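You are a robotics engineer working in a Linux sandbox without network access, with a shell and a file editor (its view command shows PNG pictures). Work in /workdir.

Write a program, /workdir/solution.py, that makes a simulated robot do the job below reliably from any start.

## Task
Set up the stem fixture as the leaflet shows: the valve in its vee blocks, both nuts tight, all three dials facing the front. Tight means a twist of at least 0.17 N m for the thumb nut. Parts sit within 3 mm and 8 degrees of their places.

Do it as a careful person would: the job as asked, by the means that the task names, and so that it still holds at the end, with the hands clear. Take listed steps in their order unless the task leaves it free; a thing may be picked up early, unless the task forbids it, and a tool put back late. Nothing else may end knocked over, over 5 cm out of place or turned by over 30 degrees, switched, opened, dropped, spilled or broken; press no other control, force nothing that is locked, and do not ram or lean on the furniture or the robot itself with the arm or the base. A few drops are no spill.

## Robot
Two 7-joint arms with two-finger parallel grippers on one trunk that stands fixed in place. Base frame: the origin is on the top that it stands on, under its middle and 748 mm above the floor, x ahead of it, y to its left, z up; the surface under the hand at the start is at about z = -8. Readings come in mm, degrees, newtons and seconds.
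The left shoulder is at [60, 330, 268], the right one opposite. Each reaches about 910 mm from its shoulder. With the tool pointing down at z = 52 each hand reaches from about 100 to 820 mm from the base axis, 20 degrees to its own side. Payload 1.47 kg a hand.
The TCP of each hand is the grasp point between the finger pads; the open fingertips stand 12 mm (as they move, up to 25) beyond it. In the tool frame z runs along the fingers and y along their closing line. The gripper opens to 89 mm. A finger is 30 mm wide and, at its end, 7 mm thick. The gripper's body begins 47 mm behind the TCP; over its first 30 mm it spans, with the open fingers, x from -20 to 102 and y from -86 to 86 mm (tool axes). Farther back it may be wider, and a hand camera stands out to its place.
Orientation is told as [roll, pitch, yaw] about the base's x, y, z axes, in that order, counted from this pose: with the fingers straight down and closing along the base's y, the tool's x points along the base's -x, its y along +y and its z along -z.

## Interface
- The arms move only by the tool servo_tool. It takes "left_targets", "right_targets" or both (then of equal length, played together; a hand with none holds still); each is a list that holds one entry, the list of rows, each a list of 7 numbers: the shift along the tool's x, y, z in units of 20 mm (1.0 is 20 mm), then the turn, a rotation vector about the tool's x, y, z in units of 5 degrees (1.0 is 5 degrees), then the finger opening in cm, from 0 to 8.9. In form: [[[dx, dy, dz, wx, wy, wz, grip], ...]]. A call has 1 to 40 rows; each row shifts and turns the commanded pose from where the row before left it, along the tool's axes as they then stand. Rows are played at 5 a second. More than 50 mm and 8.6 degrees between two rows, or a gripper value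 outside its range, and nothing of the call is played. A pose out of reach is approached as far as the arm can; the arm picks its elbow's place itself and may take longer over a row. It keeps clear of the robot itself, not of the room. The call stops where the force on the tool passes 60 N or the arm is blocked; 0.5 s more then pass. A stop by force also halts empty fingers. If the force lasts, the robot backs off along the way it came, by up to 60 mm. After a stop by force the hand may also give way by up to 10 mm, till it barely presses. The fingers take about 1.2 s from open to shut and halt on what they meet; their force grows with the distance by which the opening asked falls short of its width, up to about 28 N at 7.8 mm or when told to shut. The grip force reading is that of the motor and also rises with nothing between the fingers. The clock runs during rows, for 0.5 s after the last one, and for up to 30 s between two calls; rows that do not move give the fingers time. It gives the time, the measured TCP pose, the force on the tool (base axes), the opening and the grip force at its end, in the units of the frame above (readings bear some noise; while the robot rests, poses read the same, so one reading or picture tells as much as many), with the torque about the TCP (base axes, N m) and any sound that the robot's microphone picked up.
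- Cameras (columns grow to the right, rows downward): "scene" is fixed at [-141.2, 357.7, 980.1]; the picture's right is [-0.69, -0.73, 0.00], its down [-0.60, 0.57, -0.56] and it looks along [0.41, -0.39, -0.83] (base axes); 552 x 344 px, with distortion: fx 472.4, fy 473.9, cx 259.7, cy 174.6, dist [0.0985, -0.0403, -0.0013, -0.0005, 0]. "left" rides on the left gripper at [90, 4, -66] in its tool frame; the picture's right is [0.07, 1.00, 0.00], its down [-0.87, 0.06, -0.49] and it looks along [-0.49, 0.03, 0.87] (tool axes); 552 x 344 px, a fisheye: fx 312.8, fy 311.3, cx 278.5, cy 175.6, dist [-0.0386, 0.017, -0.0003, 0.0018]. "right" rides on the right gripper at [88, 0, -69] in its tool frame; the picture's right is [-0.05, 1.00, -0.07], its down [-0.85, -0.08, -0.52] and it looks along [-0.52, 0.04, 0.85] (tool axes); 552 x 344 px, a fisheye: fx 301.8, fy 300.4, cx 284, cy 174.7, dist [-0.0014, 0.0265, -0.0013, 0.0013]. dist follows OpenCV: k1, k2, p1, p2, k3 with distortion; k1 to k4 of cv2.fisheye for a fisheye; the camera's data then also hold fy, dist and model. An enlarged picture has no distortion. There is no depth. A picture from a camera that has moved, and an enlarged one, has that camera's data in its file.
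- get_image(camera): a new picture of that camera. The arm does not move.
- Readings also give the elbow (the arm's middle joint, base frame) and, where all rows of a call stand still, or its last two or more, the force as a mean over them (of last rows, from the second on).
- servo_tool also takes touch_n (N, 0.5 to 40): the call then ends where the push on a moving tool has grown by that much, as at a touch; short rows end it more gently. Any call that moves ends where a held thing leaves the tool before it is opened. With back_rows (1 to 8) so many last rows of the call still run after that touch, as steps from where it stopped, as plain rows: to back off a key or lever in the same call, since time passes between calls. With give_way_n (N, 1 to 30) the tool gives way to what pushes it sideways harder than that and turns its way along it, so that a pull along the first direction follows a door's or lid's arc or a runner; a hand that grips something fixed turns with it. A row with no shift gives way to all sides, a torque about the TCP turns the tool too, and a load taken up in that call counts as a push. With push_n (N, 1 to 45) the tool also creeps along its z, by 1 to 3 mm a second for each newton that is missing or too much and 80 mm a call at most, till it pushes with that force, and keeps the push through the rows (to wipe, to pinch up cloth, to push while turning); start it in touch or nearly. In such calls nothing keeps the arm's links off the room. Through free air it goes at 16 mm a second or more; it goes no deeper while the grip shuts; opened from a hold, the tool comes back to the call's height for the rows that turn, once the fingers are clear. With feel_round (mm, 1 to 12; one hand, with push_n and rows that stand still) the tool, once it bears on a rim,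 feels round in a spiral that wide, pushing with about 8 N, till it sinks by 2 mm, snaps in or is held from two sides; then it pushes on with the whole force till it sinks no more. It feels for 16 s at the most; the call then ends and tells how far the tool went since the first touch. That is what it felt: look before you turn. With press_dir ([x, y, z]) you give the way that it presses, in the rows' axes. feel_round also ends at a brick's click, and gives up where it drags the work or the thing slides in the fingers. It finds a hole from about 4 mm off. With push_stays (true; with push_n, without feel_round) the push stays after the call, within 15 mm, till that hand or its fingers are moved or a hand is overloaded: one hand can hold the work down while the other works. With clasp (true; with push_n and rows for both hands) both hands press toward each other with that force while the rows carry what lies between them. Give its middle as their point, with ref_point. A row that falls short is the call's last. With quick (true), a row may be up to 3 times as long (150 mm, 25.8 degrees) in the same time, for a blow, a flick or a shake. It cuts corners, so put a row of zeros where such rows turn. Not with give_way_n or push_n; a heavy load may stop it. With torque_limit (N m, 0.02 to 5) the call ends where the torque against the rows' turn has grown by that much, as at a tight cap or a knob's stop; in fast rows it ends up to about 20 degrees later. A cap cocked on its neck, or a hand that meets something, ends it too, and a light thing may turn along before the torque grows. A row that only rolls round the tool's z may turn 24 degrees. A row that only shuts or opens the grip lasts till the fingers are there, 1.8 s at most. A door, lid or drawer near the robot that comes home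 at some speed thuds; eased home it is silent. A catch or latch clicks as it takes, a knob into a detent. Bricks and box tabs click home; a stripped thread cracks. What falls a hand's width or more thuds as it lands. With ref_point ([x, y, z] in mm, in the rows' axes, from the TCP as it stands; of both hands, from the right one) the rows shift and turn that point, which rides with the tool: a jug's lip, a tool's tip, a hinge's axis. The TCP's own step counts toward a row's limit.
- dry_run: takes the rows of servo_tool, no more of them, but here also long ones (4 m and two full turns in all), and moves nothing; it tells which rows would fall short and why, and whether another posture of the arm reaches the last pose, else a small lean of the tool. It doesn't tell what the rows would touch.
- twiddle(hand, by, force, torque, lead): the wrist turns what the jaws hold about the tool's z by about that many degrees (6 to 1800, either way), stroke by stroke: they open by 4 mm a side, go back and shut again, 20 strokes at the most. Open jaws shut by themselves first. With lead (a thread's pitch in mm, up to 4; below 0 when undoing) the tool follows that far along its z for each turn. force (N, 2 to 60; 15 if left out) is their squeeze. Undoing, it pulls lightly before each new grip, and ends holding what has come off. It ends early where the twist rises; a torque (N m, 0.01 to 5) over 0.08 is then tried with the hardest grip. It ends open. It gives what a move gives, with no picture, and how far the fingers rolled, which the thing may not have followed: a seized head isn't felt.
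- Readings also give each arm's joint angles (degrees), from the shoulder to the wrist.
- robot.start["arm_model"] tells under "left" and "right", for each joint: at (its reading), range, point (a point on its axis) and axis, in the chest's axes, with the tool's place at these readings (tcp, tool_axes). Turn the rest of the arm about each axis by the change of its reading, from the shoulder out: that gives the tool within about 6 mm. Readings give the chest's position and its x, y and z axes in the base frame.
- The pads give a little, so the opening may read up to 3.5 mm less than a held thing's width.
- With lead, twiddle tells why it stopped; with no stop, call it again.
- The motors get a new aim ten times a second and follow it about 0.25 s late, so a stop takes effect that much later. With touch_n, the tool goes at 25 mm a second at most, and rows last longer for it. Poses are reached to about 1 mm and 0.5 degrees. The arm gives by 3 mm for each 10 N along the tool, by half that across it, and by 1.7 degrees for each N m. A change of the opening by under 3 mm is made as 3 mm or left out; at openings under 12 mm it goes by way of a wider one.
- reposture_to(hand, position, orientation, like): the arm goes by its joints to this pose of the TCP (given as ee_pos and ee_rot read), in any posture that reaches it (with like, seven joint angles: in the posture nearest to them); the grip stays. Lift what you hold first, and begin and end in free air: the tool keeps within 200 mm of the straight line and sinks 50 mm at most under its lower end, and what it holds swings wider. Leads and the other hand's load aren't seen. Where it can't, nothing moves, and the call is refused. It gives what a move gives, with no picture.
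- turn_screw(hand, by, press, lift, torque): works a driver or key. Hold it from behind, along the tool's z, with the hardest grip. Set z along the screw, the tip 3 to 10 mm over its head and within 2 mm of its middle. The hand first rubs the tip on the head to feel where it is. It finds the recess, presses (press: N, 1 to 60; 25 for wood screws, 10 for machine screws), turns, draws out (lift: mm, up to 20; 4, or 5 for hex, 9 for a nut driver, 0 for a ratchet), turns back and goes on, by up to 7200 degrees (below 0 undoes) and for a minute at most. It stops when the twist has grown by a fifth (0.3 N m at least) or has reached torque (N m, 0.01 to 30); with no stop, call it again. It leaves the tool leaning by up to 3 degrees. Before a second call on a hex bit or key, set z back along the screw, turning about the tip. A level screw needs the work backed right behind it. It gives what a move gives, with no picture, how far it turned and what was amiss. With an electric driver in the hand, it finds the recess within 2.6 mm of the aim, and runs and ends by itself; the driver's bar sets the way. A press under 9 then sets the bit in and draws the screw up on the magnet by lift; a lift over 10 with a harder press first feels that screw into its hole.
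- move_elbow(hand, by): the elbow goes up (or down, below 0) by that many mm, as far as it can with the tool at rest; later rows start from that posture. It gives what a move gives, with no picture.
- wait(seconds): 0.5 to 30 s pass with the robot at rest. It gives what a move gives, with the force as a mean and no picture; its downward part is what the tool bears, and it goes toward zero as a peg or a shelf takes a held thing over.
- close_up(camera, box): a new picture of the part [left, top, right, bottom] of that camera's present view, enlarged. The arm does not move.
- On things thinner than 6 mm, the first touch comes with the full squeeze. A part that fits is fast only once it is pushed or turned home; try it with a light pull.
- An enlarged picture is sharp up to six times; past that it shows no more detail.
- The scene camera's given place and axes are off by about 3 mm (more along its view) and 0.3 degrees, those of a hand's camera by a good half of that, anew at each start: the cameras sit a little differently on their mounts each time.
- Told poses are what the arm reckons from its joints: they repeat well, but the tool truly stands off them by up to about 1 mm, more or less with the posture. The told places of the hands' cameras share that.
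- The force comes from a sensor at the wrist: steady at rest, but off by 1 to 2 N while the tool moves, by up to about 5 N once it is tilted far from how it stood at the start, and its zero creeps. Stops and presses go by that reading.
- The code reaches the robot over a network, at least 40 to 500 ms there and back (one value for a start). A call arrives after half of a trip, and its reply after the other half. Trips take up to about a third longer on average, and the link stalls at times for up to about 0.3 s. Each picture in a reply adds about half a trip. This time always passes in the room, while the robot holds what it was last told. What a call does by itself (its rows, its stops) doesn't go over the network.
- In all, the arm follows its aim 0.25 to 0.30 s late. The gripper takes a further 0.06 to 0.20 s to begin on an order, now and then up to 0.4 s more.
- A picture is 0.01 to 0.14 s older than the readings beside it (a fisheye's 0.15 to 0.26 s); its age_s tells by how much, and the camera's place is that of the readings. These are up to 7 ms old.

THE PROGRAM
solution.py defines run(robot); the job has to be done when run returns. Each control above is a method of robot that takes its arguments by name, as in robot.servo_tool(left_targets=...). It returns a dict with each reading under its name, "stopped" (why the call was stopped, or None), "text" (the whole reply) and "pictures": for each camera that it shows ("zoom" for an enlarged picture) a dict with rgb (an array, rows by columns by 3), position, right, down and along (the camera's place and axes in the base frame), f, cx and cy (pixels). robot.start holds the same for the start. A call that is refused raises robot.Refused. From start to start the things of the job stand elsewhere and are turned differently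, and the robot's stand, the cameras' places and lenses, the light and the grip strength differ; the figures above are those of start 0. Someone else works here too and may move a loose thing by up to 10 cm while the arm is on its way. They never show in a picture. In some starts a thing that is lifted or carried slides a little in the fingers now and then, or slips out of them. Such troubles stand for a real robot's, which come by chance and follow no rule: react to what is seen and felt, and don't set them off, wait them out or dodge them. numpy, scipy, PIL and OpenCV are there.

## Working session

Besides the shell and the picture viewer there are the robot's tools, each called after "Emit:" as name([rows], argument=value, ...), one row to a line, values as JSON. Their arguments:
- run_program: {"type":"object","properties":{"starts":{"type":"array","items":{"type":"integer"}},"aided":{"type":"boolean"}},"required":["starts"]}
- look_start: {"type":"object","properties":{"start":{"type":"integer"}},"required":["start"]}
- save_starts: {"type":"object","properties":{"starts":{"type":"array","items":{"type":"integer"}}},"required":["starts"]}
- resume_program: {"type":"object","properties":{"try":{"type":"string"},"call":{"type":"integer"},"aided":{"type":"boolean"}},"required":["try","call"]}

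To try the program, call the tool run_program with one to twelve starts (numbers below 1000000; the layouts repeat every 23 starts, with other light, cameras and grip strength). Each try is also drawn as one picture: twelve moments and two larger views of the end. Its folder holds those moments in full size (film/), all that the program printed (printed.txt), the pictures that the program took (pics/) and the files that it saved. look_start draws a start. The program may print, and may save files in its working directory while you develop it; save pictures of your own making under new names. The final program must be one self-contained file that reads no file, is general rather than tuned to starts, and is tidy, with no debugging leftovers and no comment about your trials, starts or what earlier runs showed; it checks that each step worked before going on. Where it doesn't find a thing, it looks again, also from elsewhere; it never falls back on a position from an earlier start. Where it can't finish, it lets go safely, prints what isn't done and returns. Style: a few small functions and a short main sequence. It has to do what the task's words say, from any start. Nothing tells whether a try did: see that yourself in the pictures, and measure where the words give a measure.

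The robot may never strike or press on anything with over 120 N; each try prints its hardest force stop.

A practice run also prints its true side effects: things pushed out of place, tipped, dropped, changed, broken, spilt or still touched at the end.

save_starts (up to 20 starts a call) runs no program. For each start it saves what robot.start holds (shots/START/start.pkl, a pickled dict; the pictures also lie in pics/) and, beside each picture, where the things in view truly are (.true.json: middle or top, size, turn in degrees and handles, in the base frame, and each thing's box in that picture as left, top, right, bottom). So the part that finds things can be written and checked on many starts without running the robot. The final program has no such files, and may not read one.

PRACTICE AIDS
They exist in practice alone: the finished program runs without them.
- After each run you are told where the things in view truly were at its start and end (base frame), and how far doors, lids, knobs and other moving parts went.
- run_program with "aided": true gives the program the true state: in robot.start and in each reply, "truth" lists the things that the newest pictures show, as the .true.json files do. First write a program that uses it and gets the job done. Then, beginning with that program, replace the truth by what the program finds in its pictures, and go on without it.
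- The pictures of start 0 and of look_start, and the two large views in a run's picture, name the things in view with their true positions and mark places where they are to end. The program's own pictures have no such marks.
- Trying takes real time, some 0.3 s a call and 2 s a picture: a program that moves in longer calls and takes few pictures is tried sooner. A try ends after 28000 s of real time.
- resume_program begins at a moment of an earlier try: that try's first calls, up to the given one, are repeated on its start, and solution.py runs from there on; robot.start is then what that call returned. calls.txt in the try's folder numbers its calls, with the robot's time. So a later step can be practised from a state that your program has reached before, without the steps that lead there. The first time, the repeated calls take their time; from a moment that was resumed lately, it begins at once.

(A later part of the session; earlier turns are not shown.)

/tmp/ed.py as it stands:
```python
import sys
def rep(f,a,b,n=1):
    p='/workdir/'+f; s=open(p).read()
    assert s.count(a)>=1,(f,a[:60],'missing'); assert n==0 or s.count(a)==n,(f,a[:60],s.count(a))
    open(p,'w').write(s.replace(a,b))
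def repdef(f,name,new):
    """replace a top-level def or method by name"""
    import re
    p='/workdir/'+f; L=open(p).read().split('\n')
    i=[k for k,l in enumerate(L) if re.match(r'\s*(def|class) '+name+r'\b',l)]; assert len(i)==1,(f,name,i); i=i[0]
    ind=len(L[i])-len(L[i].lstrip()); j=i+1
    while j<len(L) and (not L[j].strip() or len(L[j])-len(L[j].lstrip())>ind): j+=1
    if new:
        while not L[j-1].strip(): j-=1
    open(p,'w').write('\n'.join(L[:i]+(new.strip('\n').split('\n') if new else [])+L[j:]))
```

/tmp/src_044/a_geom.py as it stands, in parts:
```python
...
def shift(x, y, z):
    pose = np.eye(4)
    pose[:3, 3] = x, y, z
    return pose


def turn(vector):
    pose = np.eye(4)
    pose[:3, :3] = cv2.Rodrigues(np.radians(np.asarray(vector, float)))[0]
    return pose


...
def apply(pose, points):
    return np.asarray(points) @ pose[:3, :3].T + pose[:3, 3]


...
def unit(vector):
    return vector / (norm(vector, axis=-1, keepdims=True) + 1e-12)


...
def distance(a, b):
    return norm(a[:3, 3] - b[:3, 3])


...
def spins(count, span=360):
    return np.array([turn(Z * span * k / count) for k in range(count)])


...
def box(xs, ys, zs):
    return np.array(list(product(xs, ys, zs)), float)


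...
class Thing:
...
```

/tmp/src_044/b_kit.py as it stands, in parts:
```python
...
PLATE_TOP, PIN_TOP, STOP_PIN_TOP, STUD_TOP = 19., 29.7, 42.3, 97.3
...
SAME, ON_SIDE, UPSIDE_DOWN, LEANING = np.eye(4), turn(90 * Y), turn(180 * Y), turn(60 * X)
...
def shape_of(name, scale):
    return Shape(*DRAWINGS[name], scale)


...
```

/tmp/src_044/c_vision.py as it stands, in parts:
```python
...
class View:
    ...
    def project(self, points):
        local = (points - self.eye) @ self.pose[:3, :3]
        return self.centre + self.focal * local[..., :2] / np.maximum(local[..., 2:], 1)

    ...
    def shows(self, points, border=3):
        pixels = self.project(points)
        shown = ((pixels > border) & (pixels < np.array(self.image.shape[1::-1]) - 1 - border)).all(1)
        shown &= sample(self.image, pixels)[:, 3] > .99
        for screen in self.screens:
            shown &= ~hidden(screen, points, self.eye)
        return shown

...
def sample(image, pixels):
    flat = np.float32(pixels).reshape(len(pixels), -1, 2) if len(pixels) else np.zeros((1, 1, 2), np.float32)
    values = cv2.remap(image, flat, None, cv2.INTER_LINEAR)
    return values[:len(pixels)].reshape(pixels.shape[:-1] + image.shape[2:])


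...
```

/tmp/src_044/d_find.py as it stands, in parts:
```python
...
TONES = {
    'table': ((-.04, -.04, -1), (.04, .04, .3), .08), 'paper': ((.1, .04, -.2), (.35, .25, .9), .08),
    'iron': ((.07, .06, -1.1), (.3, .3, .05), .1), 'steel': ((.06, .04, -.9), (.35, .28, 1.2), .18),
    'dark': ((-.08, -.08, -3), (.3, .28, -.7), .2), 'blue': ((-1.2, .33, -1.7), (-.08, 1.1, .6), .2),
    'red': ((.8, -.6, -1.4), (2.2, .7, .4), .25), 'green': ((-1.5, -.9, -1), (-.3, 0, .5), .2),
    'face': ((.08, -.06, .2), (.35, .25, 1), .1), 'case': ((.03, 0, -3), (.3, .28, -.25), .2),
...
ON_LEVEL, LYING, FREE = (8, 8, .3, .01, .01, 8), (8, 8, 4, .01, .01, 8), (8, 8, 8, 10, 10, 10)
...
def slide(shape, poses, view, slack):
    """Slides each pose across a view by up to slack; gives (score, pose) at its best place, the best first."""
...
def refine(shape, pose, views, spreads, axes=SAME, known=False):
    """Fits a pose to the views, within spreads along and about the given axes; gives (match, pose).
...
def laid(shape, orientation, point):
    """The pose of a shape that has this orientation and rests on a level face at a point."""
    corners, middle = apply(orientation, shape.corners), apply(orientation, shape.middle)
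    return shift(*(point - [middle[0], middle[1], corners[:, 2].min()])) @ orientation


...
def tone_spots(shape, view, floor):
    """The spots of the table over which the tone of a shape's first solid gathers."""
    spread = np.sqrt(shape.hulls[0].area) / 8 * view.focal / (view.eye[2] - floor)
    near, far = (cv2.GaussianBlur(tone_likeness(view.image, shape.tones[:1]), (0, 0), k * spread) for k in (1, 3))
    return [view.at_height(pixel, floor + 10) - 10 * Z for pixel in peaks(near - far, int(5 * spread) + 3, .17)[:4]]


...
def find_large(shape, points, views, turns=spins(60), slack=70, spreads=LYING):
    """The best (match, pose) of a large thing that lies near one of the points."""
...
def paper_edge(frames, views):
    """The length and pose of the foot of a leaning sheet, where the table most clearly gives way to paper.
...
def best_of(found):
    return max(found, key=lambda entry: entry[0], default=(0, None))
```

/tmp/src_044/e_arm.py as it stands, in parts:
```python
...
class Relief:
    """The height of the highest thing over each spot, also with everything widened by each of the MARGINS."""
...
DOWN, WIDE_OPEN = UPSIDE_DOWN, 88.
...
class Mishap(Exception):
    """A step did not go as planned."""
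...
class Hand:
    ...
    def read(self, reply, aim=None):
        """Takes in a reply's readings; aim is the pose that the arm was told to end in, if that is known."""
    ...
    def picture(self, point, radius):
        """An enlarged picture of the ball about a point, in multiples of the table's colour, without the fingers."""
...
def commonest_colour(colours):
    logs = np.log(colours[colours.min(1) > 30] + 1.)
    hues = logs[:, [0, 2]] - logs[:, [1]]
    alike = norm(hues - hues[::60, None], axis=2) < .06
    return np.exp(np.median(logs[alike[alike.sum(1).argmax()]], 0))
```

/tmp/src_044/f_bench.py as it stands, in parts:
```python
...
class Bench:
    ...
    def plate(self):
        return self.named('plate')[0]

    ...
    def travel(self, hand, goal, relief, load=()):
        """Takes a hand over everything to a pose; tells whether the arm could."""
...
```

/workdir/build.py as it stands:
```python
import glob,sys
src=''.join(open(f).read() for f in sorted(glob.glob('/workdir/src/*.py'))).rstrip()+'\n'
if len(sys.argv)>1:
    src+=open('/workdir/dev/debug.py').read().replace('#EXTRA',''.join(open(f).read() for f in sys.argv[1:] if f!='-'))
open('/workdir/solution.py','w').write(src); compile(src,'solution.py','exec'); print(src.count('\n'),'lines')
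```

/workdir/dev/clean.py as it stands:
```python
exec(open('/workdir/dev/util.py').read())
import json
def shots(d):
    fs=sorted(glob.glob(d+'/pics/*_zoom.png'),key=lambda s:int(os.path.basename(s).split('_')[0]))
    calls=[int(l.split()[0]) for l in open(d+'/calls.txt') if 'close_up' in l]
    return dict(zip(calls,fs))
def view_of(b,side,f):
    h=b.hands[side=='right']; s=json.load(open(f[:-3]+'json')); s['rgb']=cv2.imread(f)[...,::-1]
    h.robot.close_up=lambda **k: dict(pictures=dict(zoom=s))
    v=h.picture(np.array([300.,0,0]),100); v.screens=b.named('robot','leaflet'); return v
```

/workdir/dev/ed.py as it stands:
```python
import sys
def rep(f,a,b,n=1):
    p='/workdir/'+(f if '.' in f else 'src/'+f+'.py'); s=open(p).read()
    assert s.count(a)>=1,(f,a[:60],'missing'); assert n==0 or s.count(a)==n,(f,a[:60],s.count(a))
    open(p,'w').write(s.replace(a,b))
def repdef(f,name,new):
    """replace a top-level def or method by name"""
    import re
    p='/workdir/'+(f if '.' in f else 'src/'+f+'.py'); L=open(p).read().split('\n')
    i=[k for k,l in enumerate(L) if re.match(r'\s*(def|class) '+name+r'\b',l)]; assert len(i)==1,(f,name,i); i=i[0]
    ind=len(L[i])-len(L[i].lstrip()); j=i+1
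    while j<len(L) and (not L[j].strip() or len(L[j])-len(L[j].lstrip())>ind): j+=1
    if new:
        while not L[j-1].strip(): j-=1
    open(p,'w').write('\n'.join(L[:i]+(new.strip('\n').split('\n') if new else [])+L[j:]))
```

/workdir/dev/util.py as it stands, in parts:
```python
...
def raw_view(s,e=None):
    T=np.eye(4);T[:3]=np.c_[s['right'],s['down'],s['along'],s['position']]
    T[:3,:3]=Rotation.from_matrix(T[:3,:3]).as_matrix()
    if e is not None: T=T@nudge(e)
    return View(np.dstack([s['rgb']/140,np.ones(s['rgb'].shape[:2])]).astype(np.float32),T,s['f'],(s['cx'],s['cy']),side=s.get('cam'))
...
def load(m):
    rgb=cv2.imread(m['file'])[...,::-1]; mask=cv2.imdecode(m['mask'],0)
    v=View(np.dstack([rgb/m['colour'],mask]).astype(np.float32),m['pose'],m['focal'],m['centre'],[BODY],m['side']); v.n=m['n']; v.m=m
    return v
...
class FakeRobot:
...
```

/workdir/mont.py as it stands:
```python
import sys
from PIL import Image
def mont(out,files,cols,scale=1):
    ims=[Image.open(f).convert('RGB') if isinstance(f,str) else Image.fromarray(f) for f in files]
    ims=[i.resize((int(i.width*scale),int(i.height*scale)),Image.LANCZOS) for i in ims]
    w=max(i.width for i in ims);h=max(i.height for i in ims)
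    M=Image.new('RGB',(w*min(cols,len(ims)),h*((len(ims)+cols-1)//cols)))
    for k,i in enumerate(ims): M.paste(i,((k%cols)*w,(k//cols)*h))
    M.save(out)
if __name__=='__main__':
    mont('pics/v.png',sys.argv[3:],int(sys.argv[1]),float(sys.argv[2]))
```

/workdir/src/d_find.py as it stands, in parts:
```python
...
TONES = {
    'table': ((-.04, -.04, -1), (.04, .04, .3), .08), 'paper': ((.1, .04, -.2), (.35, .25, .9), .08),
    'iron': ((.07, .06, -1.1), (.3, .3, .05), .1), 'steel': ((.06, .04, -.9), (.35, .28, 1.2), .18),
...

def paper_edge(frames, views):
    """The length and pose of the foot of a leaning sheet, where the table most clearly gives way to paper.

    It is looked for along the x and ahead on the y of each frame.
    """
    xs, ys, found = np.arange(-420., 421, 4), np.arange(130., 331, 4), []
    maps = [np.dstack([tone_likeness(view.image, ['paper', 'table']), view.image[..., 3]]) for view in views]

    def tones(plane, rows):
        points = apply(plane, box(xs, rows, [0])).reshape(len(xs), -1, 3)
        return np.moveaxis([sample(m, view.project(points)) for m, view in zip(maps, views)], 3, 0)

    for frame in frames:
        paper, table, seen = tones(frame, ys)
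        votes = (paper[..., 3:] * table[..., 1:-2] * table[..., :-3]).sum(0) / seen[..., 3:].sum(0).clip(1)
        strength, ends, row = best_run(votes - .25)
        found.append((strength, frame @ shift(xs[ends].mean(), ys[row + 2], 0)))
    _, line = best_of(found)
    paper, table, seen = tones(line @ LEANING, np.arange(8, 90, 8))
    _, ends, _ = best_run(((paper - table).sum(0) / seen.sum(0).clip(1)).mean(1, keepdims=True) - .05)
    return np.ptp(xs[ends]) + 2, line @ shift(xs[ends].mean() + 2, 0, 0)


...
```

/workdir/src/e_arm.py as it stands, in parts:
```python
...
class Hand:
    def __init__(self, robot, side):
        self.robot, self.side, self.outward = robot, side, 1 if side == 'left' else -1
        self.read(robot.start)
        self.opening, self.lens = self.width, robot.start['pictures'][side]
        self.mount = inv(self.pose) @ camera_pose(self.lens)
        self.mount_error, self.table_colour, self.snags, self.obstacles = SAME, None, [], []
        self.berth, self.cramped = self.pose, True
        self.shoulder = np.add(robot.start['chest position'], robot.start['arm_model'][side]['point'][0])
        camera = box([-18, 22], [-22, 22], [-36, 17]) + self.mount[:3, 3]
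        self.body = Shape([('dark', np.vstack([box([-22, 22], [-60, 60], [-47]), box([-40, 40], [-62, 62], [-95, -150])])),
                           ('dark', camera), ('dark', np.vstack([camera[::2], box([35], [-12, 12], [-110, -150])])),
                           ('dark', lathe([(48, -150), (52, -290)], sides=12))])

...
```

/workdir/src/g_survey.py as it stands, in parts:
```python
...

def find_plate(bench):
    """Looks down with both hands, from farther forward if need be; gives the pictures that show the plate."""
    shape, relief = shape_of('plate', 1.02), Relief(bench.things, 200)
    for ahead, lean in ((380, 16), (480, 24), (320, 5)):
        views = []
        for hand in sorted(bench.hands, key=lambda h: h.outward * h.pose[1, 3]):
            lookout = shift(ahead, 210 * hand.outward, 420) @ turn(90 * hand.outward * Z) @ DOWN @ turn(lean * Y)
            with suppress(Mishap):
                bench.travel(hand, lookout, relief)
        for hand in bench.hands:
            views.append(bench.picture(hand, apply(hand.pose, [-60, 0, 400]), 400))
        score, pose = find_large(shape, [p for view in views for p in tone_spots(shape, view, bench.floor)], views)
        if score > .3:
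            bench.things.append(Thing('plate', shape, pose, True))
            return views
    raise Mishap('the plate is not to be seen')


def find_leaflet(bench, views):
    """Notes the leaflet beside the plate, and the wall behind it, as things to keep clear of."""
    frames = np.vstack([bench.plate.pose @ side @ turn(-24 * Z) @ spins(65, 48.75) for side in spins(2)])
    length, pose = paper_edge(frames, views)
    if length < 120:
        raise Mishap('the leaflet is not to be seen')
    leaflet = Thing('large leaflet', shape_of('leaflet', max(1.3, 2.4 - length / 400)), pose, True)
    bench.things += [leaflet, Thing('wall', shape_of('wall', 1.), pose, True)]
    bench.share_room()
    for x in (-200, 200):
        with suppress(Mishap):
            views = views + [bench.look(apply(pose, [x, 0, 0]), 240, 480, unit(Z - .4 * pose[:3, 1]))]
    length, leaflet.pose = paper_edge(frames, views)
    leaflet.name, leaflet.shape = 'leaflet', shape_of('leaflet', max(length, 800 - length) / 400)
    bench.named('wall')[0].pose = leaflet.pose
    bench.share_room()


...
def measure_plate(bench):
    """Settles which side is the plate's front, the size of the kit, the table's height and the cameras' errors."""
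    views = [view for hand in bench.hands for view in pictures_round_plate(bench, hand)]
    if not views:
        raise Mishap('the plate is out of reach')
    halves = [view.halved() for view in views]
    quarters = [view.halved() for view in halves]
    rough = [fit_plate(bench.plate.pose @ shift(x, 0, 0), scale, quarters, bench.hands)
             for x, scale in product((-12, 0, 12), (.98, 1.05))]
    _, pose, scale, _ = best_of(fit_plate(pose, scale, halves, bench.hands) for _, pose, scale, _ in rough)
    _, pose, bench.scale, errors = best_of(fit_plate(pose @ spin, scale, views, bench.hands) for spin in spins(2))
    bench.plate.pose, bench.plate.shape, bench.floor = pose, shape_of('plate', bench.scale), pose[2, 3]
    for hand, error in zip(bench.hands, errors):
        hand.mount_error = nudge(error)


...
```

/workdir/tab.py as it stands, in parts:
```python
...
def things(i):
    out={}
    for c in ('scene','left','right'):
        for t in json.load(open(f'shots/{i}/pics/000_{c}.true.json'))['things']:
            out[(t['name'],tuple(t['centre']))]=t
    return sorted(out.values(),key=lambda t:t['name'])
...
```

View /workdir/pics/v.png

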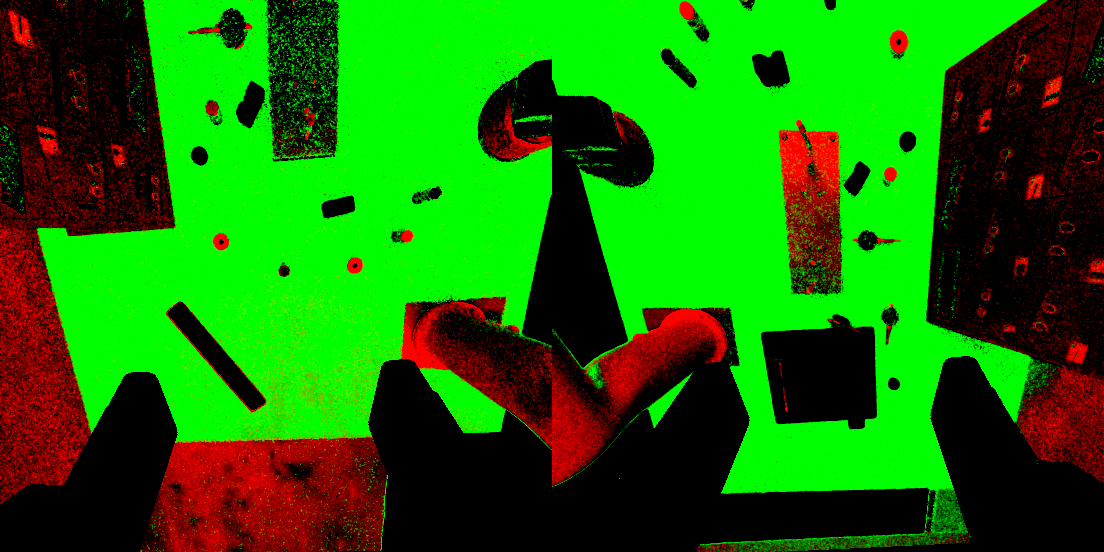

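```bash
cd /workdir && cat > /tmp/hues.py <<'EOF'
exec(open('/workdir/dev/clean.py').read())
from multiprocessing import Pool
cv2.setNumThreads(1)
M=np.float32([[1, 0, 1 / 3], [-1, -1, 1 / 3], [0, 1, 1 / 3]])
def first_views(d):
    b=Bench(FakeRobot()); fs=sorted(glob.glob(d+'/pics/*_zoom.png'),key=lambda s:int(os.path.basename(s).split('_')[0]))[:4]
    vs=[]
    for f in fs:
        s=json.load(open(f[:-3]+'json'))
        if len(vs)<2 and s['position'][2]>430: vs.append(view_of(b,'left' if not vs else 'right',f))
    return b,vs
def tr(v,pts):
    ok=v.shows(pts); 
    if ok.sum()<10: return np.full(3,np.nan)
    c=np.log(sample(cv2.blur(v.image,(2,2)),v.project(pts[ok]))[:,:3]+.04)@M
    return c
def job(d):
    try:
        b,vs=first_views(d)
        shape=shape_of('plate',1.02)
        score,pose=find_large(shape,[p for v in vs for p in tone_spots(shape,v,b.floor)],vs)
        frames = np.vstack([pose @ side @ turn(-24 * Z) @ spins(65, 48.75) for side in spins(2)])
        l0,p0=paper_edge(frames,vs)
        keep=TONES['paper']; TONES['paper']=((.1,-.1,-.2),(.35,.25,.9),.08)
        l,p=paper_edge(frames,vs); TONES['paper']=keep
        rows=[]
        for v,h in zip(vs,b.hands):
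            v.screens=[]
            pa=tr(v,apply(p@LEANING,box(np.arange(-150,151,6),np.arange(8,150,6),[0])))
            if pa.ndim==2: pa=np.median(pa[pa[:,2]>np.median(pa[:,2])],0)
            pl=tr(v,apply(pose,box(np.arange(-100,101,5),[-30,-20,20,30],[PLATE_TOP])))
            if pl.ndim==2: pl=np.median(pl,0)
            u=unit((v.eye-h.shoulder)*[1,1,0])
            ar=tr(v,np.array([np.r_[h.shoulder[:2],z]+40*apply(turn(a*Z),u) for z in range(30,130,8) for a in (-30,-15,0,15,30)]))
            if ar.ndim==2: ar=np.median(ar,0)
            rows.append(np.r_[pa,pl,ar])
        return os.path.basename(d),score,l0,l,distance(p0,p),np.array(rows),[h.table_colour for h in b.hands]
    except Exception as e: return os.path.basename(d),repr(e)
ds={}
for d in sorted(glob.glob('runs/0[34]*_start*')): 
    if len(glob.glob(d+'/pics/*_zoom.png'))>=2 and open(d+'/calls.txt').readline().startswith('1 '): ds[d.split('start')[1]]=d
with Pool(2) as p: R=p.map(job,list(ds.values()))
pickle.dump(R,open('/tmp/hues.pkl','wb'))
print([r for r in R if len(r)==2][:3])
R=[r for r in R if len(r)>2]
R.sort(key=lambda r:np.nanmean(r[5][:,1]))
for r in R[:14]+R[len(R)//2:len(R)//2+3]+R[-8:]: print(f'{r[0]:15s} {r[1]:.2f} {r[2]:.0f} {r[3]:.0f} d{r[4]:.0f}',np.nanmean(r[5],0).round(2))
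A=np.array([np.nanmean(r[5],0) for r in R]); print(len(A)); print(np.nanpercentile(A,[0,5,50,95,100],axis=0)); print(np.corrcoef(A[~np.isnan(A).any(1)].T).round(1))
print([(r[0],r[2],r[3],round(r[4])) for r in R if r[4]>10 or abs(r[2]-r[3])>20])
EOF
time python3 /tmp/hues.py 2>&1 | grep -v Warn
```

```text
[('035_start517', "ValueError('matmul: Input operand 0 does not have enough dimensions (has 0, gufunc core with signature (n?,k),(k,m?)->(n?,m?) requires 1)')"), ('037_start600', "ValueError('matmul: Input operand 0 does not have enough dimensions (has 0, gufunc core with signature (n?,k),(k,m?)->(n?,m?) requires 1)')"), ('039_start606', "ValueError('matmul: Input operand 0 does not have enough dimensions (has 0, gufunc core with signature (n?,k),(k,m?)->(n?,m?) requires 1)')")]
045_start1014   0.55 114 418 d564 [ 0.18 -0.04  0.05  0.1   0.08 -0.56  0.16 -0.02  0.21]
040_start623    0.40 418 422 d4 [ 0.19 -0.    0.27  0.11  0.07 -0.35  0.14 -0.01  0.06]
040_start614    0.51 422 426 d0 [ 0.17  0.    0.37  0.06  0.07 -0.2   0.13 -0.02  0.27]
033_start356    0.40 422 422 d0 [ 0.21  0.    0.48  0.14  0.09 -0.54  0.17  0.03  0.21]
042_start1005   0.55 418 418 d0 [ 0.18  0.    0.36  0.14  0.1  -0.19  0.16  0.    0.31]
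036_start243    0.56 418 422 d2 [ 0.17  0.02  0.44  0.09  0.07 -0.39  0.11 -0.01  0.06]
041_start631    0.55 438 438 d2 [ 0.18  0.02  0.4   0.12  0.16 -0.27  0.15  0.03  0.32]
040_start621    0.55 410 410 d0 [ 0.2   0.02  0.34  0.12  0.12 -0.32  0.15  0.03  0.38]
042_start1001   0.43 454 450 d0 [ 0.19  0.02  0.29  0.11  0.11 -0.77  0.14  0.01  0.1 ]
038_start613    0.50 418 418 d2 [ 0.17  0.02  0.49  0.1   0.09 -0.13  0.13 -0.01  0.31]
045_start1021   0.30 402 406 d1 [ 0.2   0.02  0.34  0.13  0.13 -0.15  0.18  0.02  0.42]
030_start240    0.47 442 442 d0 [ 0.17  0.02  0.55  0.11  0.09 -0.27  0.14  0.02  0.41]
038_start612    0.56 442 442 d2 [ 0.23  0.03  0.28  0.17  0.15 -0.12  0.22  0.02  0.25]
036_start247    0.54 446 450 d1 [ 0.18  0.03  0.49  0.12  0.13 -0.35  0.14  0.02  0.16]
045_start1018   0.39 454 454 d0 [ 0.19  0.07  0.44  0.1   0.15 -0.11  0.15  0.03  0.32]
033_start242    0.45 458 458 d0 [ 0.25  0.07  0.34  0.17  0.17 -0.67  0.2   0.1   0.49]
033_start244    0.47 434 434 d2 [ 0.23  0.07  0.46  0.18  0.19 -0.35  0.19  0.06  0.07]
033_start245    0.51 418 418 d0 [ 0.25  0.15  0.38  0.18  0.22 -0.28  0.21  0.12  0.13]
036_start248    0.42 434 434 d0 [ 0.2   0.15  0.5   0.15  0.23 -0.38  0.17  0.14  0.29]
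032_start195    0.52 434 434 d0 [ 0.23  0.15  0.69  0.16  0.24 -0.21  0.15  0.15  0.23]
032_start264    0.43 430 430 d0 [0.24 0.16 0.51 0.18 0.23 0.01 0.18 0.13 0.21]
038_start602    0.47 454 454 d0 [ 0.27  0.16  0.59  0.18  0.25 -0.12  0.21  0.13  0.26]
038_start610    0.56 458 458 d0 [ 0.19  0.17  0.13  0.14  0.24 -0.64  0.17  0.16  0.12]
036_start601    0.55 398 398 d0 [ 0.25  0.17  0.43  0.19  0.27 -0.25  0.2   0.16 -0.01]
032_start448    0.43 426 426 d0 [ 0.22  0.22  0.56  0.16  0.3  -0.24  0.17  0.2   0.2 ]
88
[[ 0.13 -0.04  0.05  0.06  0.07 -0.78  0.1  -0.02 -0.04]
 [ 0.15  0.01  0.23  0.09  0.09 -0.66  0.12 -0.    0.03]
 [ 0.21  0.07  0.43  0.14  0.16 -0.29  0.17  0.06  0.21]
 [ 0.25  0.16  0.63  0.19  0.24 -0.01  0.21  0.15  0.41]
 [ 0.27  0.22  0.74  0.21  0.3   0.15  0.25  0.2   0.49]]
[[ 1.   0.4  0.1  0.9  0.3 -0.1  0.8  0.3 -0.1]
 [ 0.4  1.   0.2  0.5  0.9  0.1  0.3  0.9 -0. ]
 [ 0.1  0.2  1.   0.1  0.1  0.4 -0.1  0.1  0.2]
 [ 0.9  0.5  0.1  1.   0.5 -0.1  0.8  0.5 -0.1]
 [ 0.3  0.9  0.1  0.5  1.   0.1  0.3  0.9  0. ]
 [-0.1  0.1  0.4 -0.1  0.1  1.  -0.1 -0.   0.3]
 [ 0.8  0.3 -0.1  0.8  0.3 -0.1  1.   0.3  0.2]
 [ 0.3  0.9  0.1  0.5  0.9 -0.   0.3  1.   0.1]
 [-0.1 -0.   0.2 -0.1  0.   0.3  0.2  0.1  1. ]]
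[('045_start1014', np.float64(114.0), np.float64(418.0), 564)]
real	5m12.495s
user	9m59.353s
sys	0m4.147s
```

```bash
cd /workdir && python3 - <<'EOF'
import pickle,numpy as np
R=[r for r in pickle.load(open('/tmp/hues.pkl','rb')) if len(r)>2]
print('plate',[(r[0][9:],int(r[0][9:])%23,round(r[1],2),round(float(np.nanmean(r[5][:,5])),2)) for r in sorted(R,key=lambda r:r[1])[:14]])
print('len',[(r[0][9:],int(r[0][9:])%23,int(r[3])) for r in sorted(R,key=lambda r:r[3])[:14]])
EOF
python3 mont.py 2 1 $(ls runs/045_start1021/pics/*_zoom.png | sort -t/ -k4 -n | head -4)
```

```text
plate [('1021', 9, np.float64(0.3), -0.15), ('239', 9, np.float64(0.35), -0.52), ('1018', 6, np.float64(0.39), -0.11), ('379', 11, np.float64(0.39), -0.4), ('356', 11, np.float64(0.4), -0.54), ('623', 2, np.float64(0.4), -0.35), ('230', 0, np.float64(0.4), -0.41), ('624', 3, np.float64(0.4), -0.23), ('241', 11, np.float64(0.42), -0.13), ('1003', 14, np.float64(0.42), -0.32), ('1008', 19, np.float64(0.42), -0.27), ('604', 6, np.float64(0.42), -0.26), ('248', 18, np.float64(0.42), -0.38), ('448', 11, np.float64(0.43), -0.24)]
len [('624', 3, 390), ('1015', 3, 394), ('233', 3, 398), ('601', 3, 398), ('598', 0, 402), ('230', 0, 406), ('239', 9, 406), ('630', 9, 406), ('1012', 0, 406), ('1021', 9, 406), ('251', 21, 410), ('621', 0, 410), ('232', 2, 414), ('619', 21, 414)]
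```

View /workdir/pics/v.png

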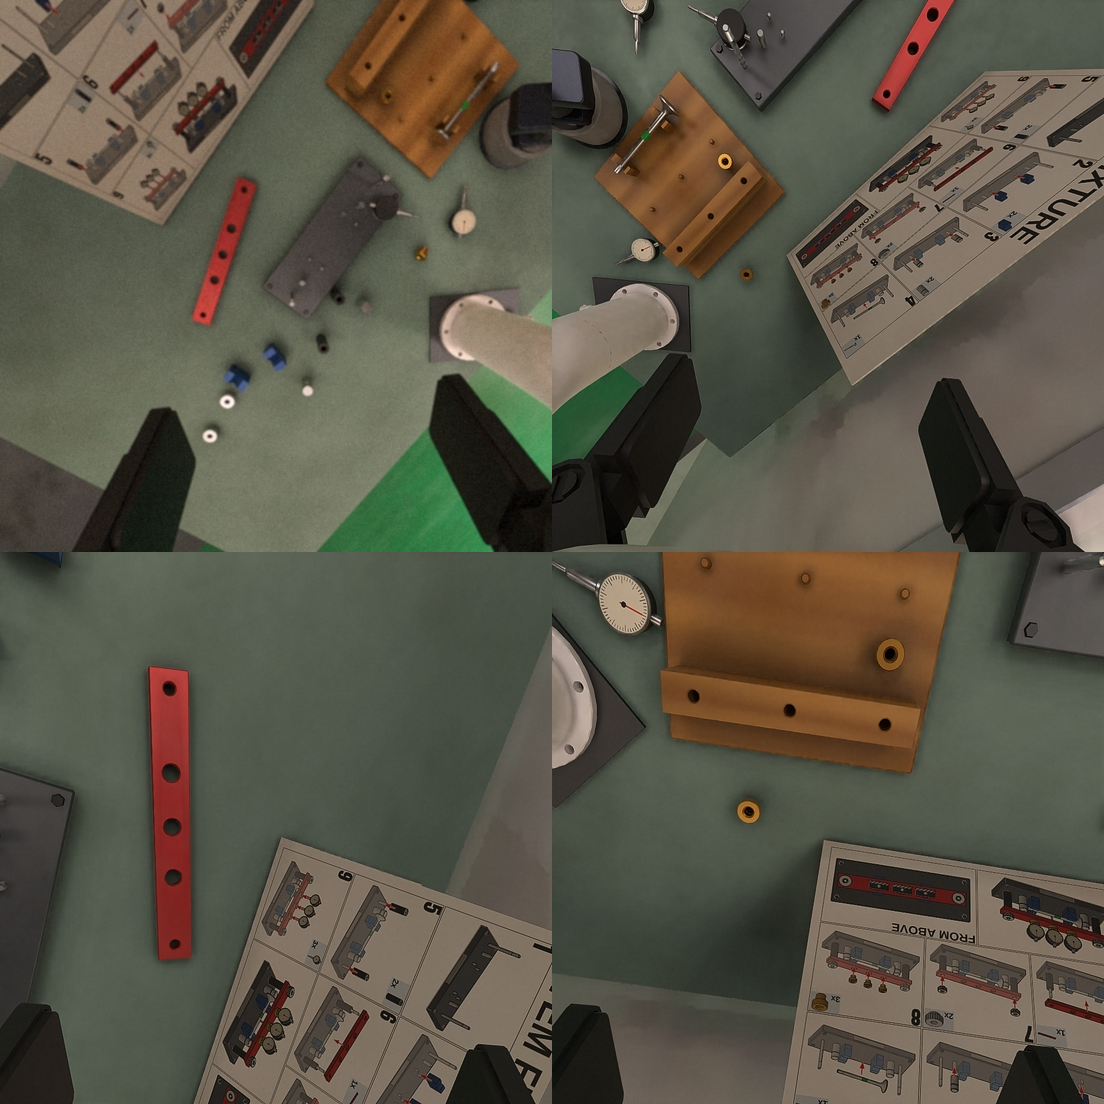

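```bash
cd /workdir && cat > /tmp/false.py <<'EOF'
src=open('/tmp/hues.py').read()
exec(src[:src.index('def tr(')])
TONES['paper']=((.08,-.1,-.3),(.35,.28,.9),.08)
def job(d):
    b,vs=first_views(d)
    shape=shape_of('plate',1.02); found=[]
    for point,view in product([p for v in vs for p in tone_spots(shape,v,b.floor)],vs):
        if view.shows(np.array([point]))[0]:
            found+=slide(shape,[laid(shape,o,point) for o in spins(60)],view,70)[:3]
    found.sort(key=lambda p:-p[0])
    score,pose=best_of(refine(shape,p,vs,LYING) for _,p in found[:6])
    fs,fp=best_of(r for r in (refine(shape,p,vs,LYING) for _,p in [f for f in found if distance(f[1],pose)>25][:6]) if distance(r[1],pose)>20)
    def L(pose):
        return paper_edge(np.vstack([pose @ side @ turn(-24 * Z) @ spins(65, 48.75) for side in spins(2)]),vs)
    l,p=L(pose)
    return os.path.basename(d),round(score,2),int(l),(inv(pose)@p)[:2,3].round().tolist(),round(fs,2),fp is not None and round(distance(fp,pose)),fp is not None and fs>.12 and int(L(fp)[0])
ds=['runs/'+r[0] for r in pickle.load(open('/tmp/hues.pkl','rb')) if len(r)>2]
with Pool(2) as p: R=p.map(job,ds)
pickle.dump(R,open('/tmp/false.pkl','wb'))
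for r in sorted(R,key=lambda r:-r[4])[:12]: print(*r)
print(sorted(r[2] for r in R)[::5], max(r[2] for r in R))
old={r[0]:r[3] for r in pickle.load(open('/tmp/hues.pkl','rb')) if len(r)>2}
print([(r[0],r[2],old[r[0]]) for r in R if abs(r[2]-old[r[0]])>8])
EOF
time python3 /tmp/false.py 2>&1 | grep -v Warn
```

```text
045_start1029 0.57 454 [-8.0, -226.0] 0.46 33 450
042_start1003 0.42 442 [-10.0, 226.0] 0.43 795 74
045_start1016 0.57 450 [57.0, 227.0] 0.41 44 454
036_start251 0.58 410 [73.0, 239.0] 0.39 37 406
040_start617 0.57 430 [3.0, -222.0] 0.39 66 430
040_start619 0.61 414 [72.0, 243.0] 0.37 592 186
042_start1004 0.55 422 [-30.0, -234.0] 0.37 866 178
030_start232 0.57 418 [-12.0, 218.0] 0.35 659 94
032_start448 0.43 426 [6.0, -230.0] 0.35 710 162
036_start246 0.55 422 [100.0, -218.0] 0.35 55 426
036_start249 0.53 430 [1.0, -218.0] 0.35 68 434
036_start601 0.55 402 [-68.0, -236.0] 0.35 27 398
[390, 406, 410, 418, 422, 422, 426, 430, 430, 434, 438, 442, 446, 450, 454, 454, 458, 458] 462
[]
real	5m16.629s
user	10m15.694s
sys	0m4.240s
```

```bash
cd /workdir && cat > /tmp/e.py <<'EOF'
exec(open('/workdir/dev/ed.py').read())
rep('d_find',"'paper': ((.1, .04, -.2), (.35, .25, .9), .08)","'paper': ((.08, -.1, -.3), (.35, .28, .9), .08)")
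rep('d_find','''def paper_edge(frames, views):
    """The length and pose of the foot of a leaning sheet, where the table most clearly gives way to paper.

    It is looked for along the x and ahead on the y of each frame.
    """
''','''def paper_edge(beside, views):
    """The length and pose of the foot of a leaning sheet, where the table most clearly gives way to paper.

    It is looked for on both sides of a pose, and roughly along its x.
    """
    frames = np.vstack([beside @ side @ turn(-24 * Z) @ spins(65, 48.75) for side in spins(2)])
''')
repdef('g_survey','find_plate','''
def overview(bench, ahead, lean):
    """A picture by each hand from high over the bench."""
    relief = Relief(bench.things, 200)
    for hand in sorted(bench.hands, key=lambda h: h.outward * h.pose[1, 3]):
        lookout = shift(ahead, 210 * hand.outward, 420) @ turn(90 * hand.outward * Z) @ DOWN @ turn(lean * Y)
        with suppress(Mishap):
            bench.travel(hand, lookout, relief)
    return [bench.picture(hand, apply(hand.pose, [-60, 0, 400]), 400) for hand in bench.hands]


def find_plate(bench):
    """Looks, from new places if need be, for a plate with the leaflet beside it; gives the pictures taken."""
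    shape, views = shape_of('plate', 1.02), []
    for ahead, lean in ((380, 16), (320, 5), (420, 26)):
        views += overview(bench, ahead, lean)
        found = [find_large(shape, [spot], views) for view in views for spot in tone_spots(shape, view, bench.floor)]
        for score, pose in sorted(found, key=lambda pair: -pair[0]):
            if score > .2 and paper_edge(pose, views)[0] > 280:
                bench.things.append(Thing('plate', shape, pose, True))
                return views
    raise Mishap('the plate and the leaflet are not to be seen')
''')
rep('g_survey','''    frames = np.vstack([bench.plate.pose @ side @ turn(-24 * Z) @ spins(65, 48.75) for side in spins(2)])
    length, pose = paper_edge(frames, views)
    if length < 120:
        raise Mishap('the leaflet is not to be seen')
    leaflet = Thing('large leaflet', shape_of('leaflet', max(1.3, 2.4 - length / 400)), pose, True)
''','''    length, pose = paper_edge(bench.plate.pose, views)
    leaflet = Thing('large leaflet', shape_of('leaflet', max(1.3, 2.4 - length / 400)), pose, True)
''')
rep('g_survey','paper_edge(frames, views)','paper_edge(bench.plate.pose, views)')
rep('g_survey','product((-12, 0, 12), (.98, 1.05))','product(range(-24, 25, 12), (.98, 1.05))')
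EOF
python3 /tmp/e.py && cat > /tmp/fp.py <<'EOF'
src=open('/tmp/hues.py').read()
exec(src[:src.index('def tr(')])
def job(d):
    global overview
    b,vs=first_views(d); shape=shape_of('plate',1.02)
    _,pose=find_large(shape,[p for v in vs for p in tone_spots(shape,v,b.floor)],vs)
    n=[0]
    def overview(*a): n[0]+=1; return vs if n[0]==1 else []
    t=time.time()
    try: find_plate(b)
    except Mishap as e: return d,e
    return os.path.basename(d),round(distance(b.plate.pose,pose),1),n[0],round(time.time()-t,1)
ds=['runs/'+r[0] for r in pickle.load(open('/tmp/hues.pkl','rb')) if len(r)>2][-44:]
with Pool(2) as p: R=p.map(job,ds)
print([r for r in R if len(r)==2 or r[1]>2 or r[2]>1], max(r[-1] for r in R), len(R))
EOF
time python3 /tmp/fp.py
```

```text
[('042_start1000', np.float64(3.4), 1, 10.8), ('045_start1018', np.float64(7.8), 1, 10.1)] 10.8 44
real	4m59.994s
user	9m34.508s
sys	0m1.674s
```

Emit:
save_starts(starts=[2000,2001,2002,2003,2004,2005,2006,2007,2008,2009,2010,2011,2012,2013,2014,2015,2016,2017,2018,2019])

```text
start 2000: the simulator could not run this start; take another
start 2001: the simulator could not run this start; take another
start 2002: the simulator could not run this start; take another
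shots/2003: start.pkl, pics/000_scene.true.json, pics/000_right.true.json, pics/000_left.true.json
shots/2004: start.pkl, pics/000_scene.true.json, pics/000_right.true.json, pics/000_left.true.json
shots/2005: start.pkl, pics/000_scene.true.json, pics/000_right.true.json, pics/000_left.true.json
shots/2006: start.pkl, pics/000_scene.true.json, pics/000_right.true.json, pics/000_left.true.json
shots/2007: start.pkl, pics/000_scene.true.json, pics/000_right.true.json, pics/000_left.true.json
shots/2008: start.pkl, pics/000_scene.true.json, pics/000_right.true.json, pics/000_left.true.json
start 2009: the simulator could not run this start; take another
shots/2010: start.pkl, pics/000_scene.true.json, pics/000_right.true.json, pics/000_left.true.json
shots/2011: start.pkl, pics/000_scene.true.json, pics/000_right.true.json, pics/000_left.true.json
shots/2012: start.pkl, pics/000_scene.true.json, pics/000_right.true.json, pics/000_left.true.json
shots/2013: start.pkl, pics/000_scene.true.json, pics/000_right.true.json, pics/000_left.true.json
shots/2014: start.pkl, pics/000_scene.true.json, pics/000_right.true.json, pics/000_left.true.json
shots/2015: start.pkl, pics/000_scene.true.json, pics/000_right.true.json, pics/000_left.true.json
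shots/2016: start.pkl, pics/000_scene.true.json, pics/000_right.true.json, pics/000_left.true.json
shots/2017: start.pkl, pics/000_scene.true.json, pics/000_right.true.json, pics/000_left.true.json
shots/2018: start.pkl, pics/000_scene.true.json, pics/000_right.true.json, pics/000_left.true.json
shots/2019: start.pkl, pics/000_scene.true.json, pics/000_right.true.json, pics/000_left.true.json
```

```bash
cd /workdir && python3 -c "
import json
j=json.load(open('shots/1014/pics/000_scene.true.json')); print(j.keys()); 
for k,v in j.items(): print(k, str(v)[:500])
"; ls shots | wc -l
```

```text
dict_keys(['time_s', 'things'])
time_s 0.0
things [{'name': 'vee block', 'centre': [265.0, 102.0, 15.0], 'size': [20.0, 41.0, 33.0], 'yaw': -81.0, 'tilt': 0, 'foot_top_z': [-2.0, 31.0], 'box': [195, 118, 212, 136]}, {'name': 'end stop', 'centre': [443.0, -40.0, 17.0], 'size': [20.0, 20.0, 39.0], 'yaw': 149.0, 'tilt': 0, 'foot_top_z': [-2.0, 37.0], 'box': [279, 133, 287, 149]}, {'name': 'spacer pillar', 'centre': [353.0, 191.0, 24.0], 'size': [20.0, 19.0, 52.0], 'yaw': -114.0, 'tilt': 0, 'foot_top_z': [-2.0, 50.0], 'box': [220, 93, 228, 112]}, {
77
```

Emit:
save_starts(starts=[2020,2021,2022,2023,2024,2025,2026,2027,2028,2029,2030,2031,2032,2033,2034,2035,2036,2037,2038,2039])

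```text
shots/2020: start.pkl, pics/000_scene.true.json, pics/000_right.true.json, pics/000_left.true.json
shots/2021: start.pkl, pics/000_scene.true.json, pics/000_right.true.json, pics/000_left.true.json
shots/2022: start.pkl, pics/000_scene.true.json, pics/000_right.true.json, pics/000_left.true.json
shots/2023: start.pkl, pics/000_scene.true.json, pics/000_right.true.json, pics/000_left.true.json
shots/2024: start.pkl, pics/000_scene.true.json, pics/000_right.true.json, pics/000_left.true.json
shots/2025: start.pkl, pics/000_scene.true.json, pics/000_right.true.json, pics/000_left.true.json
shots/2026: start.pkl, pics/000_scene.true.json, pics/000_right.true.json, pics/000_left.true.json
shots/2027: start.pkl, pics/000_scene.true.json, pics/000_right.true.json, pics/000_left.true.json
shots/2028: start.pkl, pics/000_scene.true.json, pics/000_right.true.json, pics/000_left.true.json
shots/2029: start.pkl, pics/000_scene.true.json, pics/000_right.true.json, pics/000_left.true.json
shots/2030: start.pkl, pics/000_scene.true.json, pics/000_right.true.json, pics/000_left.true.json
shots/2031: start.pkl, pics/000_scene.true.json, pics/000_right.true.json, pics/000_left.true.json
shots/2032: start.pkl, pics/000_scene.true.json, pics/000_right.true.json, pics/000_left.true.json
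shots/2033: start.pkl, pics/000_scene.true.json, pics/000_right.true.json, pics/000_left.true.json
shots/2034: start.pkl, pics/000_scene.true.json, pics/000_right.true.json, pics/000_left.true.json
shots/2035: start.pkl, pics/000_scene.true.json, pics/000_right.true.json, pics/000_left.true.json
shots/2036: start.pkl, pics/000_scene.true.json, pics/000_right.true.json, pics/000_left.true.json
shots/2037: start.pkl, pics/000_scene.true.json, pics/000_right.true.json, pics/000_left.true.json
shots/2038: start.pkl, pics/000_scene.true.json, pics/000_right.true.json, pics/000_left.true.json
shots/2039: start.pkl, pics/000_scene.true.json, pics/000_right.true.json, pics/000_left.true.json
```

Emit:
save_starts(starts=[2040,2041,2042,2043,2044,2045,2046,2047,2048,2049,2050,2051,2052,2053,2054,2055,2056,2057,2058,2059])

```text
shots/2040: start.pkl, pics/000_scene.true.json, pics/000_right.true.json, pics/000_left.true.json
shots/2041: start.pkl, pics/000_scene.true.json, pics/000_right.true.json, pics/000_left.true.json
shots/2042: start.pkl, pics/000_scene.true.json, pics/000_right.true.json, pics/000_left.true.json
shots/2043: start.pkl, pics/000_scene.true.json, pics/000_right.true.json, pics/000_left.true.json
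shots/2044: start.pkl, pics/000_scene.true.json, pics/000_right.true.json, pics/000_left.true.json
shots/2045: start.pkl, pics/000_scene.true.json, pics/000_right.true.json, pics/000_left.true.json
shots/2046: start.pkl, pics/000_scene.true.json, pics/000_right.true.json, pics/000_left.true.json
shots/2047: start.pkl, pics/000_scene.true.json, pics/000_right.true.json, pics/000_left.true.json
shots/2048: start.pkl, pics/000_scene.true.json, pics/000_right.true.json, pics/000_left.true.json
shots/2049: start.pkl, pics/000_scene.true.json, pics/000_right.true.json, pics/000_left.true.json
shots/2050: start.pkl, pics/000_scene.true.json, pics/000_right.true.json, pics/000_left.true.json
shots/2051: start.pkl, pics/000_scene.true.json, pics/000_right.true.json, pics/000_left.true.json
shots/2052: start.pkl, pics/000_scene.true.json, pics/000_right.true.json, pics/000_left.true.json
shots/2053: start.pkl, pics/000_scene.true.json, pics/000_right.true.json, pics/000_left.true.json
start 2054: the simulator could not run this start; take another
shots/2055: start.pkl, pics/000_scene.true.json, pics/000_right.true.json, pics/000_left.true.json
shots/2056: start.pkl, pics/000_scene.true.json, pics/000_right.true.json, pics/000_left.true.json
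shots/2057: start.pkl, pics/000_scene.true.json, pics/000_right.true.json, pics/000_left.true.json
shots/2058: start.pkl, pics/000_scene.true.json, pics/000_right.true.json, pics/000_left.true.json
shots/2059: start.pkl, pics/000_scene.true.json, pics/000_right.true.json, pics/000_left.true.json
```

Emit:
save_starts(starts=[2060,2061,2062,2063,2064,2065,2066,2067,2068,2069,2070,2071,2072,2073,2074,2075,2076,2077,2078,2079])

```text
shots/2060: start.pkl, pics/000_scene.true.json, pics/000_right.true.json, pics/000_left.true.json
shots/2061: start.pkl, pics/000_scene.true.json, pics/000_right.true.json, pics/000_left.true.json
shots/2062: start.pkl, pics/000_scene.true.json, pics/000_right.true.json, pics/000_left.true.json
shots/2063: start.pkl, pics/000_scene.true.json, pics/000_right.true.json, pics/000_left.true.json
shots/2064: start.pkl, pics/000_scene.true.json, pics/000_right.true.json, pics/000_left.true.json
shots/2065: start.pkl, pics/000_scene.true.json, pics/000_right.true.json, pics/000_left.true.json
shots/2066: start.pkl, pics/000_scene.true.json, pics/000_right.true.json, pics/000_left.true.json
shots/2067: start.pkl, pics/000_scene.true.json, pics/000_right.true.json, pics/000_left.true.json
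shots/2068: start.pkl, pics/000_scene.true.json, pics/000_right.true.json, pics/000_left.true.json
shots/2069: start.pkl, pics/000_scene.true.json, pics/000_right.true.json, pics/000_left.true.json
shots/2070: start.pkl, pics/000_scene.true.json, pics/000_right.true.json, pics/000_left.true.json
shots/2071: start.pkl, pics/000_scene.true.json, pics/000_right.true.json, pics/000_left.true.json
shots/2072: start.pkl, pics/000_scene.true.json, pics/000_right.true.json, pics/000_left.true.json
shots/2073: start.pkl, pics/000_scene.true.json, pics/000_right.true.json, pics/000_left.true.json
shots/2074: start.pkl, pics/000_scene.true.json, pics/000_right.true.json, pics/000_left.true.json
shots/2075: start.pkl, pics/000_scene.true.json, pics/000_right.true.json, pics/000_left.true.json
shots/2076: start.pkl, pics/000_scene.true.json, pics/000_right.true.json, pics/000_left.true.json
shots/2077: start.pkl, pics/000_scene.true.json, pics/000_right.true.json, pics/000_left.true.json
shots/2078: start.pkl, pics/000_scene.true.json, pics/000_right.true.json, pics/000_left.true.json
shots/2079: start.pkl, pics/000_scene.true.json, pics/000_right.true.json, pics/000_left.true.json
```

```bash
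cd /workdir && cat > /tmp/screen.py <<'EOF'
exec(open('/workdir/dev/util.py').read())
import json
M=np.float32([[1, 0, 1 / 3], [-1, -1, 1 / 3], [0, 1, 1 / 3]])
def shot(d,c):
    s=json.load(open(f'{d}/pics/000_{c}.json')); s['rgb']=cv2.imread(f'{d}/pics/000_{c}.png')[...,::-1].copy(); return s
def job(d):
    s=shot(d,'scene'); v=raw_view(s)
    tab=commonest_colour(sample(s['rgb'],v.project(box(range(150,500,6),range(-380,381,6),[0]))))
    pts=np.array([[60,y,z] for y in (-330,330) for z in range(60,260,5)]); px=v.project(pts); c=sample(s['rgb'],px).astype(float); c=c[c.min(1)>40]
    w=np.median(np.log(c/tab+.04)@M,0) if len(c)>5 else np.full(3,np.nan)
    o=[*w[:2]]
    for cam in ('left','right'):
        im=shot(d,cam)['rgb'].astype(np.float32); g=im.mean(2)
        noise=np.median(abs(g-cv2.GaussianBlur(g,(0,0),1.5)))/np.median(g)
        def gr(sg): 
            b=cv2.GaussianBlur(g,(0,0),sg); return np.hypot(cv2.Scharr(b,-1,1,0),cv2.Scharr(b,-1,0,1))
        sharp=np.percentile(gr(.5),99.5)/np.percentile(gr(2.5),99.5)
        o+=[np.percentile(g,65),noise*100,sharp]
    return o
ds=sorted(glob.glob('shots/20??'))+sorted(glob.glob('runs/04[0125]_*'))
A=np.array([job(d) for d in ds]); names=[d.split('/')[1].split('start')[-1] for d in ds]
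for k,n in enumerate(['red','blue','Lbright','Lnoise','Lsharp','Rbright','Rnoise','Rsharp']):
    o=[i for i in np.argsort(A[:,k]) if np.isfinite(A[i,k])]
    print(n,'med %.2f'%np.nanmedian(A[:,k]),' '.join(f'{names[i]}:{A[i,k]:.2f}' for i in o[:7]),'...',' '.join(f'{names[i]}:{A[i,k]:.2f}' for i in o[-7:]))
EOF
python3 /tmp/screen.py
```

```text
red med 0.17 2043:-0.06 1003:-0.05 2067:-0.04 622:-0.04 2006:-0.03 633:-0.02 2017:-0.02 ... 2021:0.24 2049:0.25 2077:0.25 615:0.27 2024:0.28 2064:0.28 625:0.28
blue med 0.09 1014:-0.04 2006:-0.03 1003:-0.02 1005:-0.01 2017:-0.01 1009:-0.01 2067:-0.01 ... 1004:0.18 2007:0.18 1016:0.19 627:0.19 2045:0.20 2077:0.22 2024:0.22
Lbright med 111.33 2005:83.33 2077:85.33 2007:86.33 2057:87.33 628:90.00 2025:90.00 1008:91.00 ... 2015:138.00 2050:139.67 2069:140.67 2038:141.67 2046:146.00 623:157.00 2058:175.67
Lnoise med 1.10 622:0.50 2038:0.51 2037:0.52 2079:0.55 2058:0.57 623:0.57 2073:0.58 ... 1011:1.89 2008:1.91 2048:1.94 2016:1.94 1029:2.04 2005:2.21 1008:2.26
Lsharp med 2.56 2022:1.96 635:1.97 2007:2.00 2050:2.09 2005:2.10 2014:2.11 2020:2.11 ... 2072:3.10 617:3.12 1011:3.16 2032:3.22 2035:3.25 1020:3.32 2031:3.36
Rbright med 110.33 2057:72.67 2029:76.00 2031:79.33 635:84.00 2004:84.33 2035:87.67 2070:88.67 ... 623:137.00 1008:139.00 632:139.33 2067:144.00 2079:147.67 2074:162.67 2058:163.67
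Rnoise med 1.17 2074:0.50 2058:0.53 632:0.55 2055:0.59 1012:0.59 1007:0.59 2063:0.60 ... 2014:1.91 1018:1.93 617:1.95 1011:1.96 2025:2.16 2029:2.19 2031:2.31
Rsharp med 2.60 2007:2.02 627:2.02 2070:2.06 1018:2.07 2019:2.08 2030:2.08 2008:2.08 ... 2076:3.12 1003:3.16 2016:3.17 2045:3.17 2056:3.22 2031:3.32 1021:3.36
```

```bash
cd /workdir && cat resume.txt; cat dev/x_trace.py | head -20; grep -n "resume" dev/debug.py | head; python3 build.py dev/x_trace.py
```

```text
/workdir/runs/038_start606/ck475.pkl
trace('plan_shove','face_front','plan_move','confirm','lower','track','in_hand','work_home','touch_plate','measure_plate','note_small','paper_edge','free_spot','check_seat')
_fs=find_small
def find_small(name, shape, point, view, handy):
    r=_fs(name, shape, point, view, handy)
    if r[0]>.3: log('    small',name,handy,_show(r))
    return r
_df=drift_of
def drift_of(bench, base, view):
    r=_df(bench, base, view); log('drift',(r@base.pose-base.pose)[:3,3],'%.2f'%rotation_vector(r)[2]); return r
_rf=refine
def refine(*a,**k):
    r=_rf(*a,**k); c=[f.name for f in _tb.extract_stack()[-4:-1]]
    if 'in_hand' in c or 'check_seat' in c: log('    refine','in_hand' if 'in_hand' in c else 'seat','%.2f'%r[0],'shift',(r[1]-a[1])[:3,3],'turn',rotation_vector(r[1]@inv(a[1])))
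    return r
_pl=Hand.play
def _play(self, poses, **o):
    r=_pl(self, poses, **o)
    if r and not o and len(poses)>1: log('    err',(self.pose-poses[-1])[:3,3])
    return r
Hand.play=_play
90:        ck = _S['ck'] = _pk.load(open(open('/workdir/resume.txt').read().strip(), 'rb')); del STEPS[:ck['k']]
2099 lines
```

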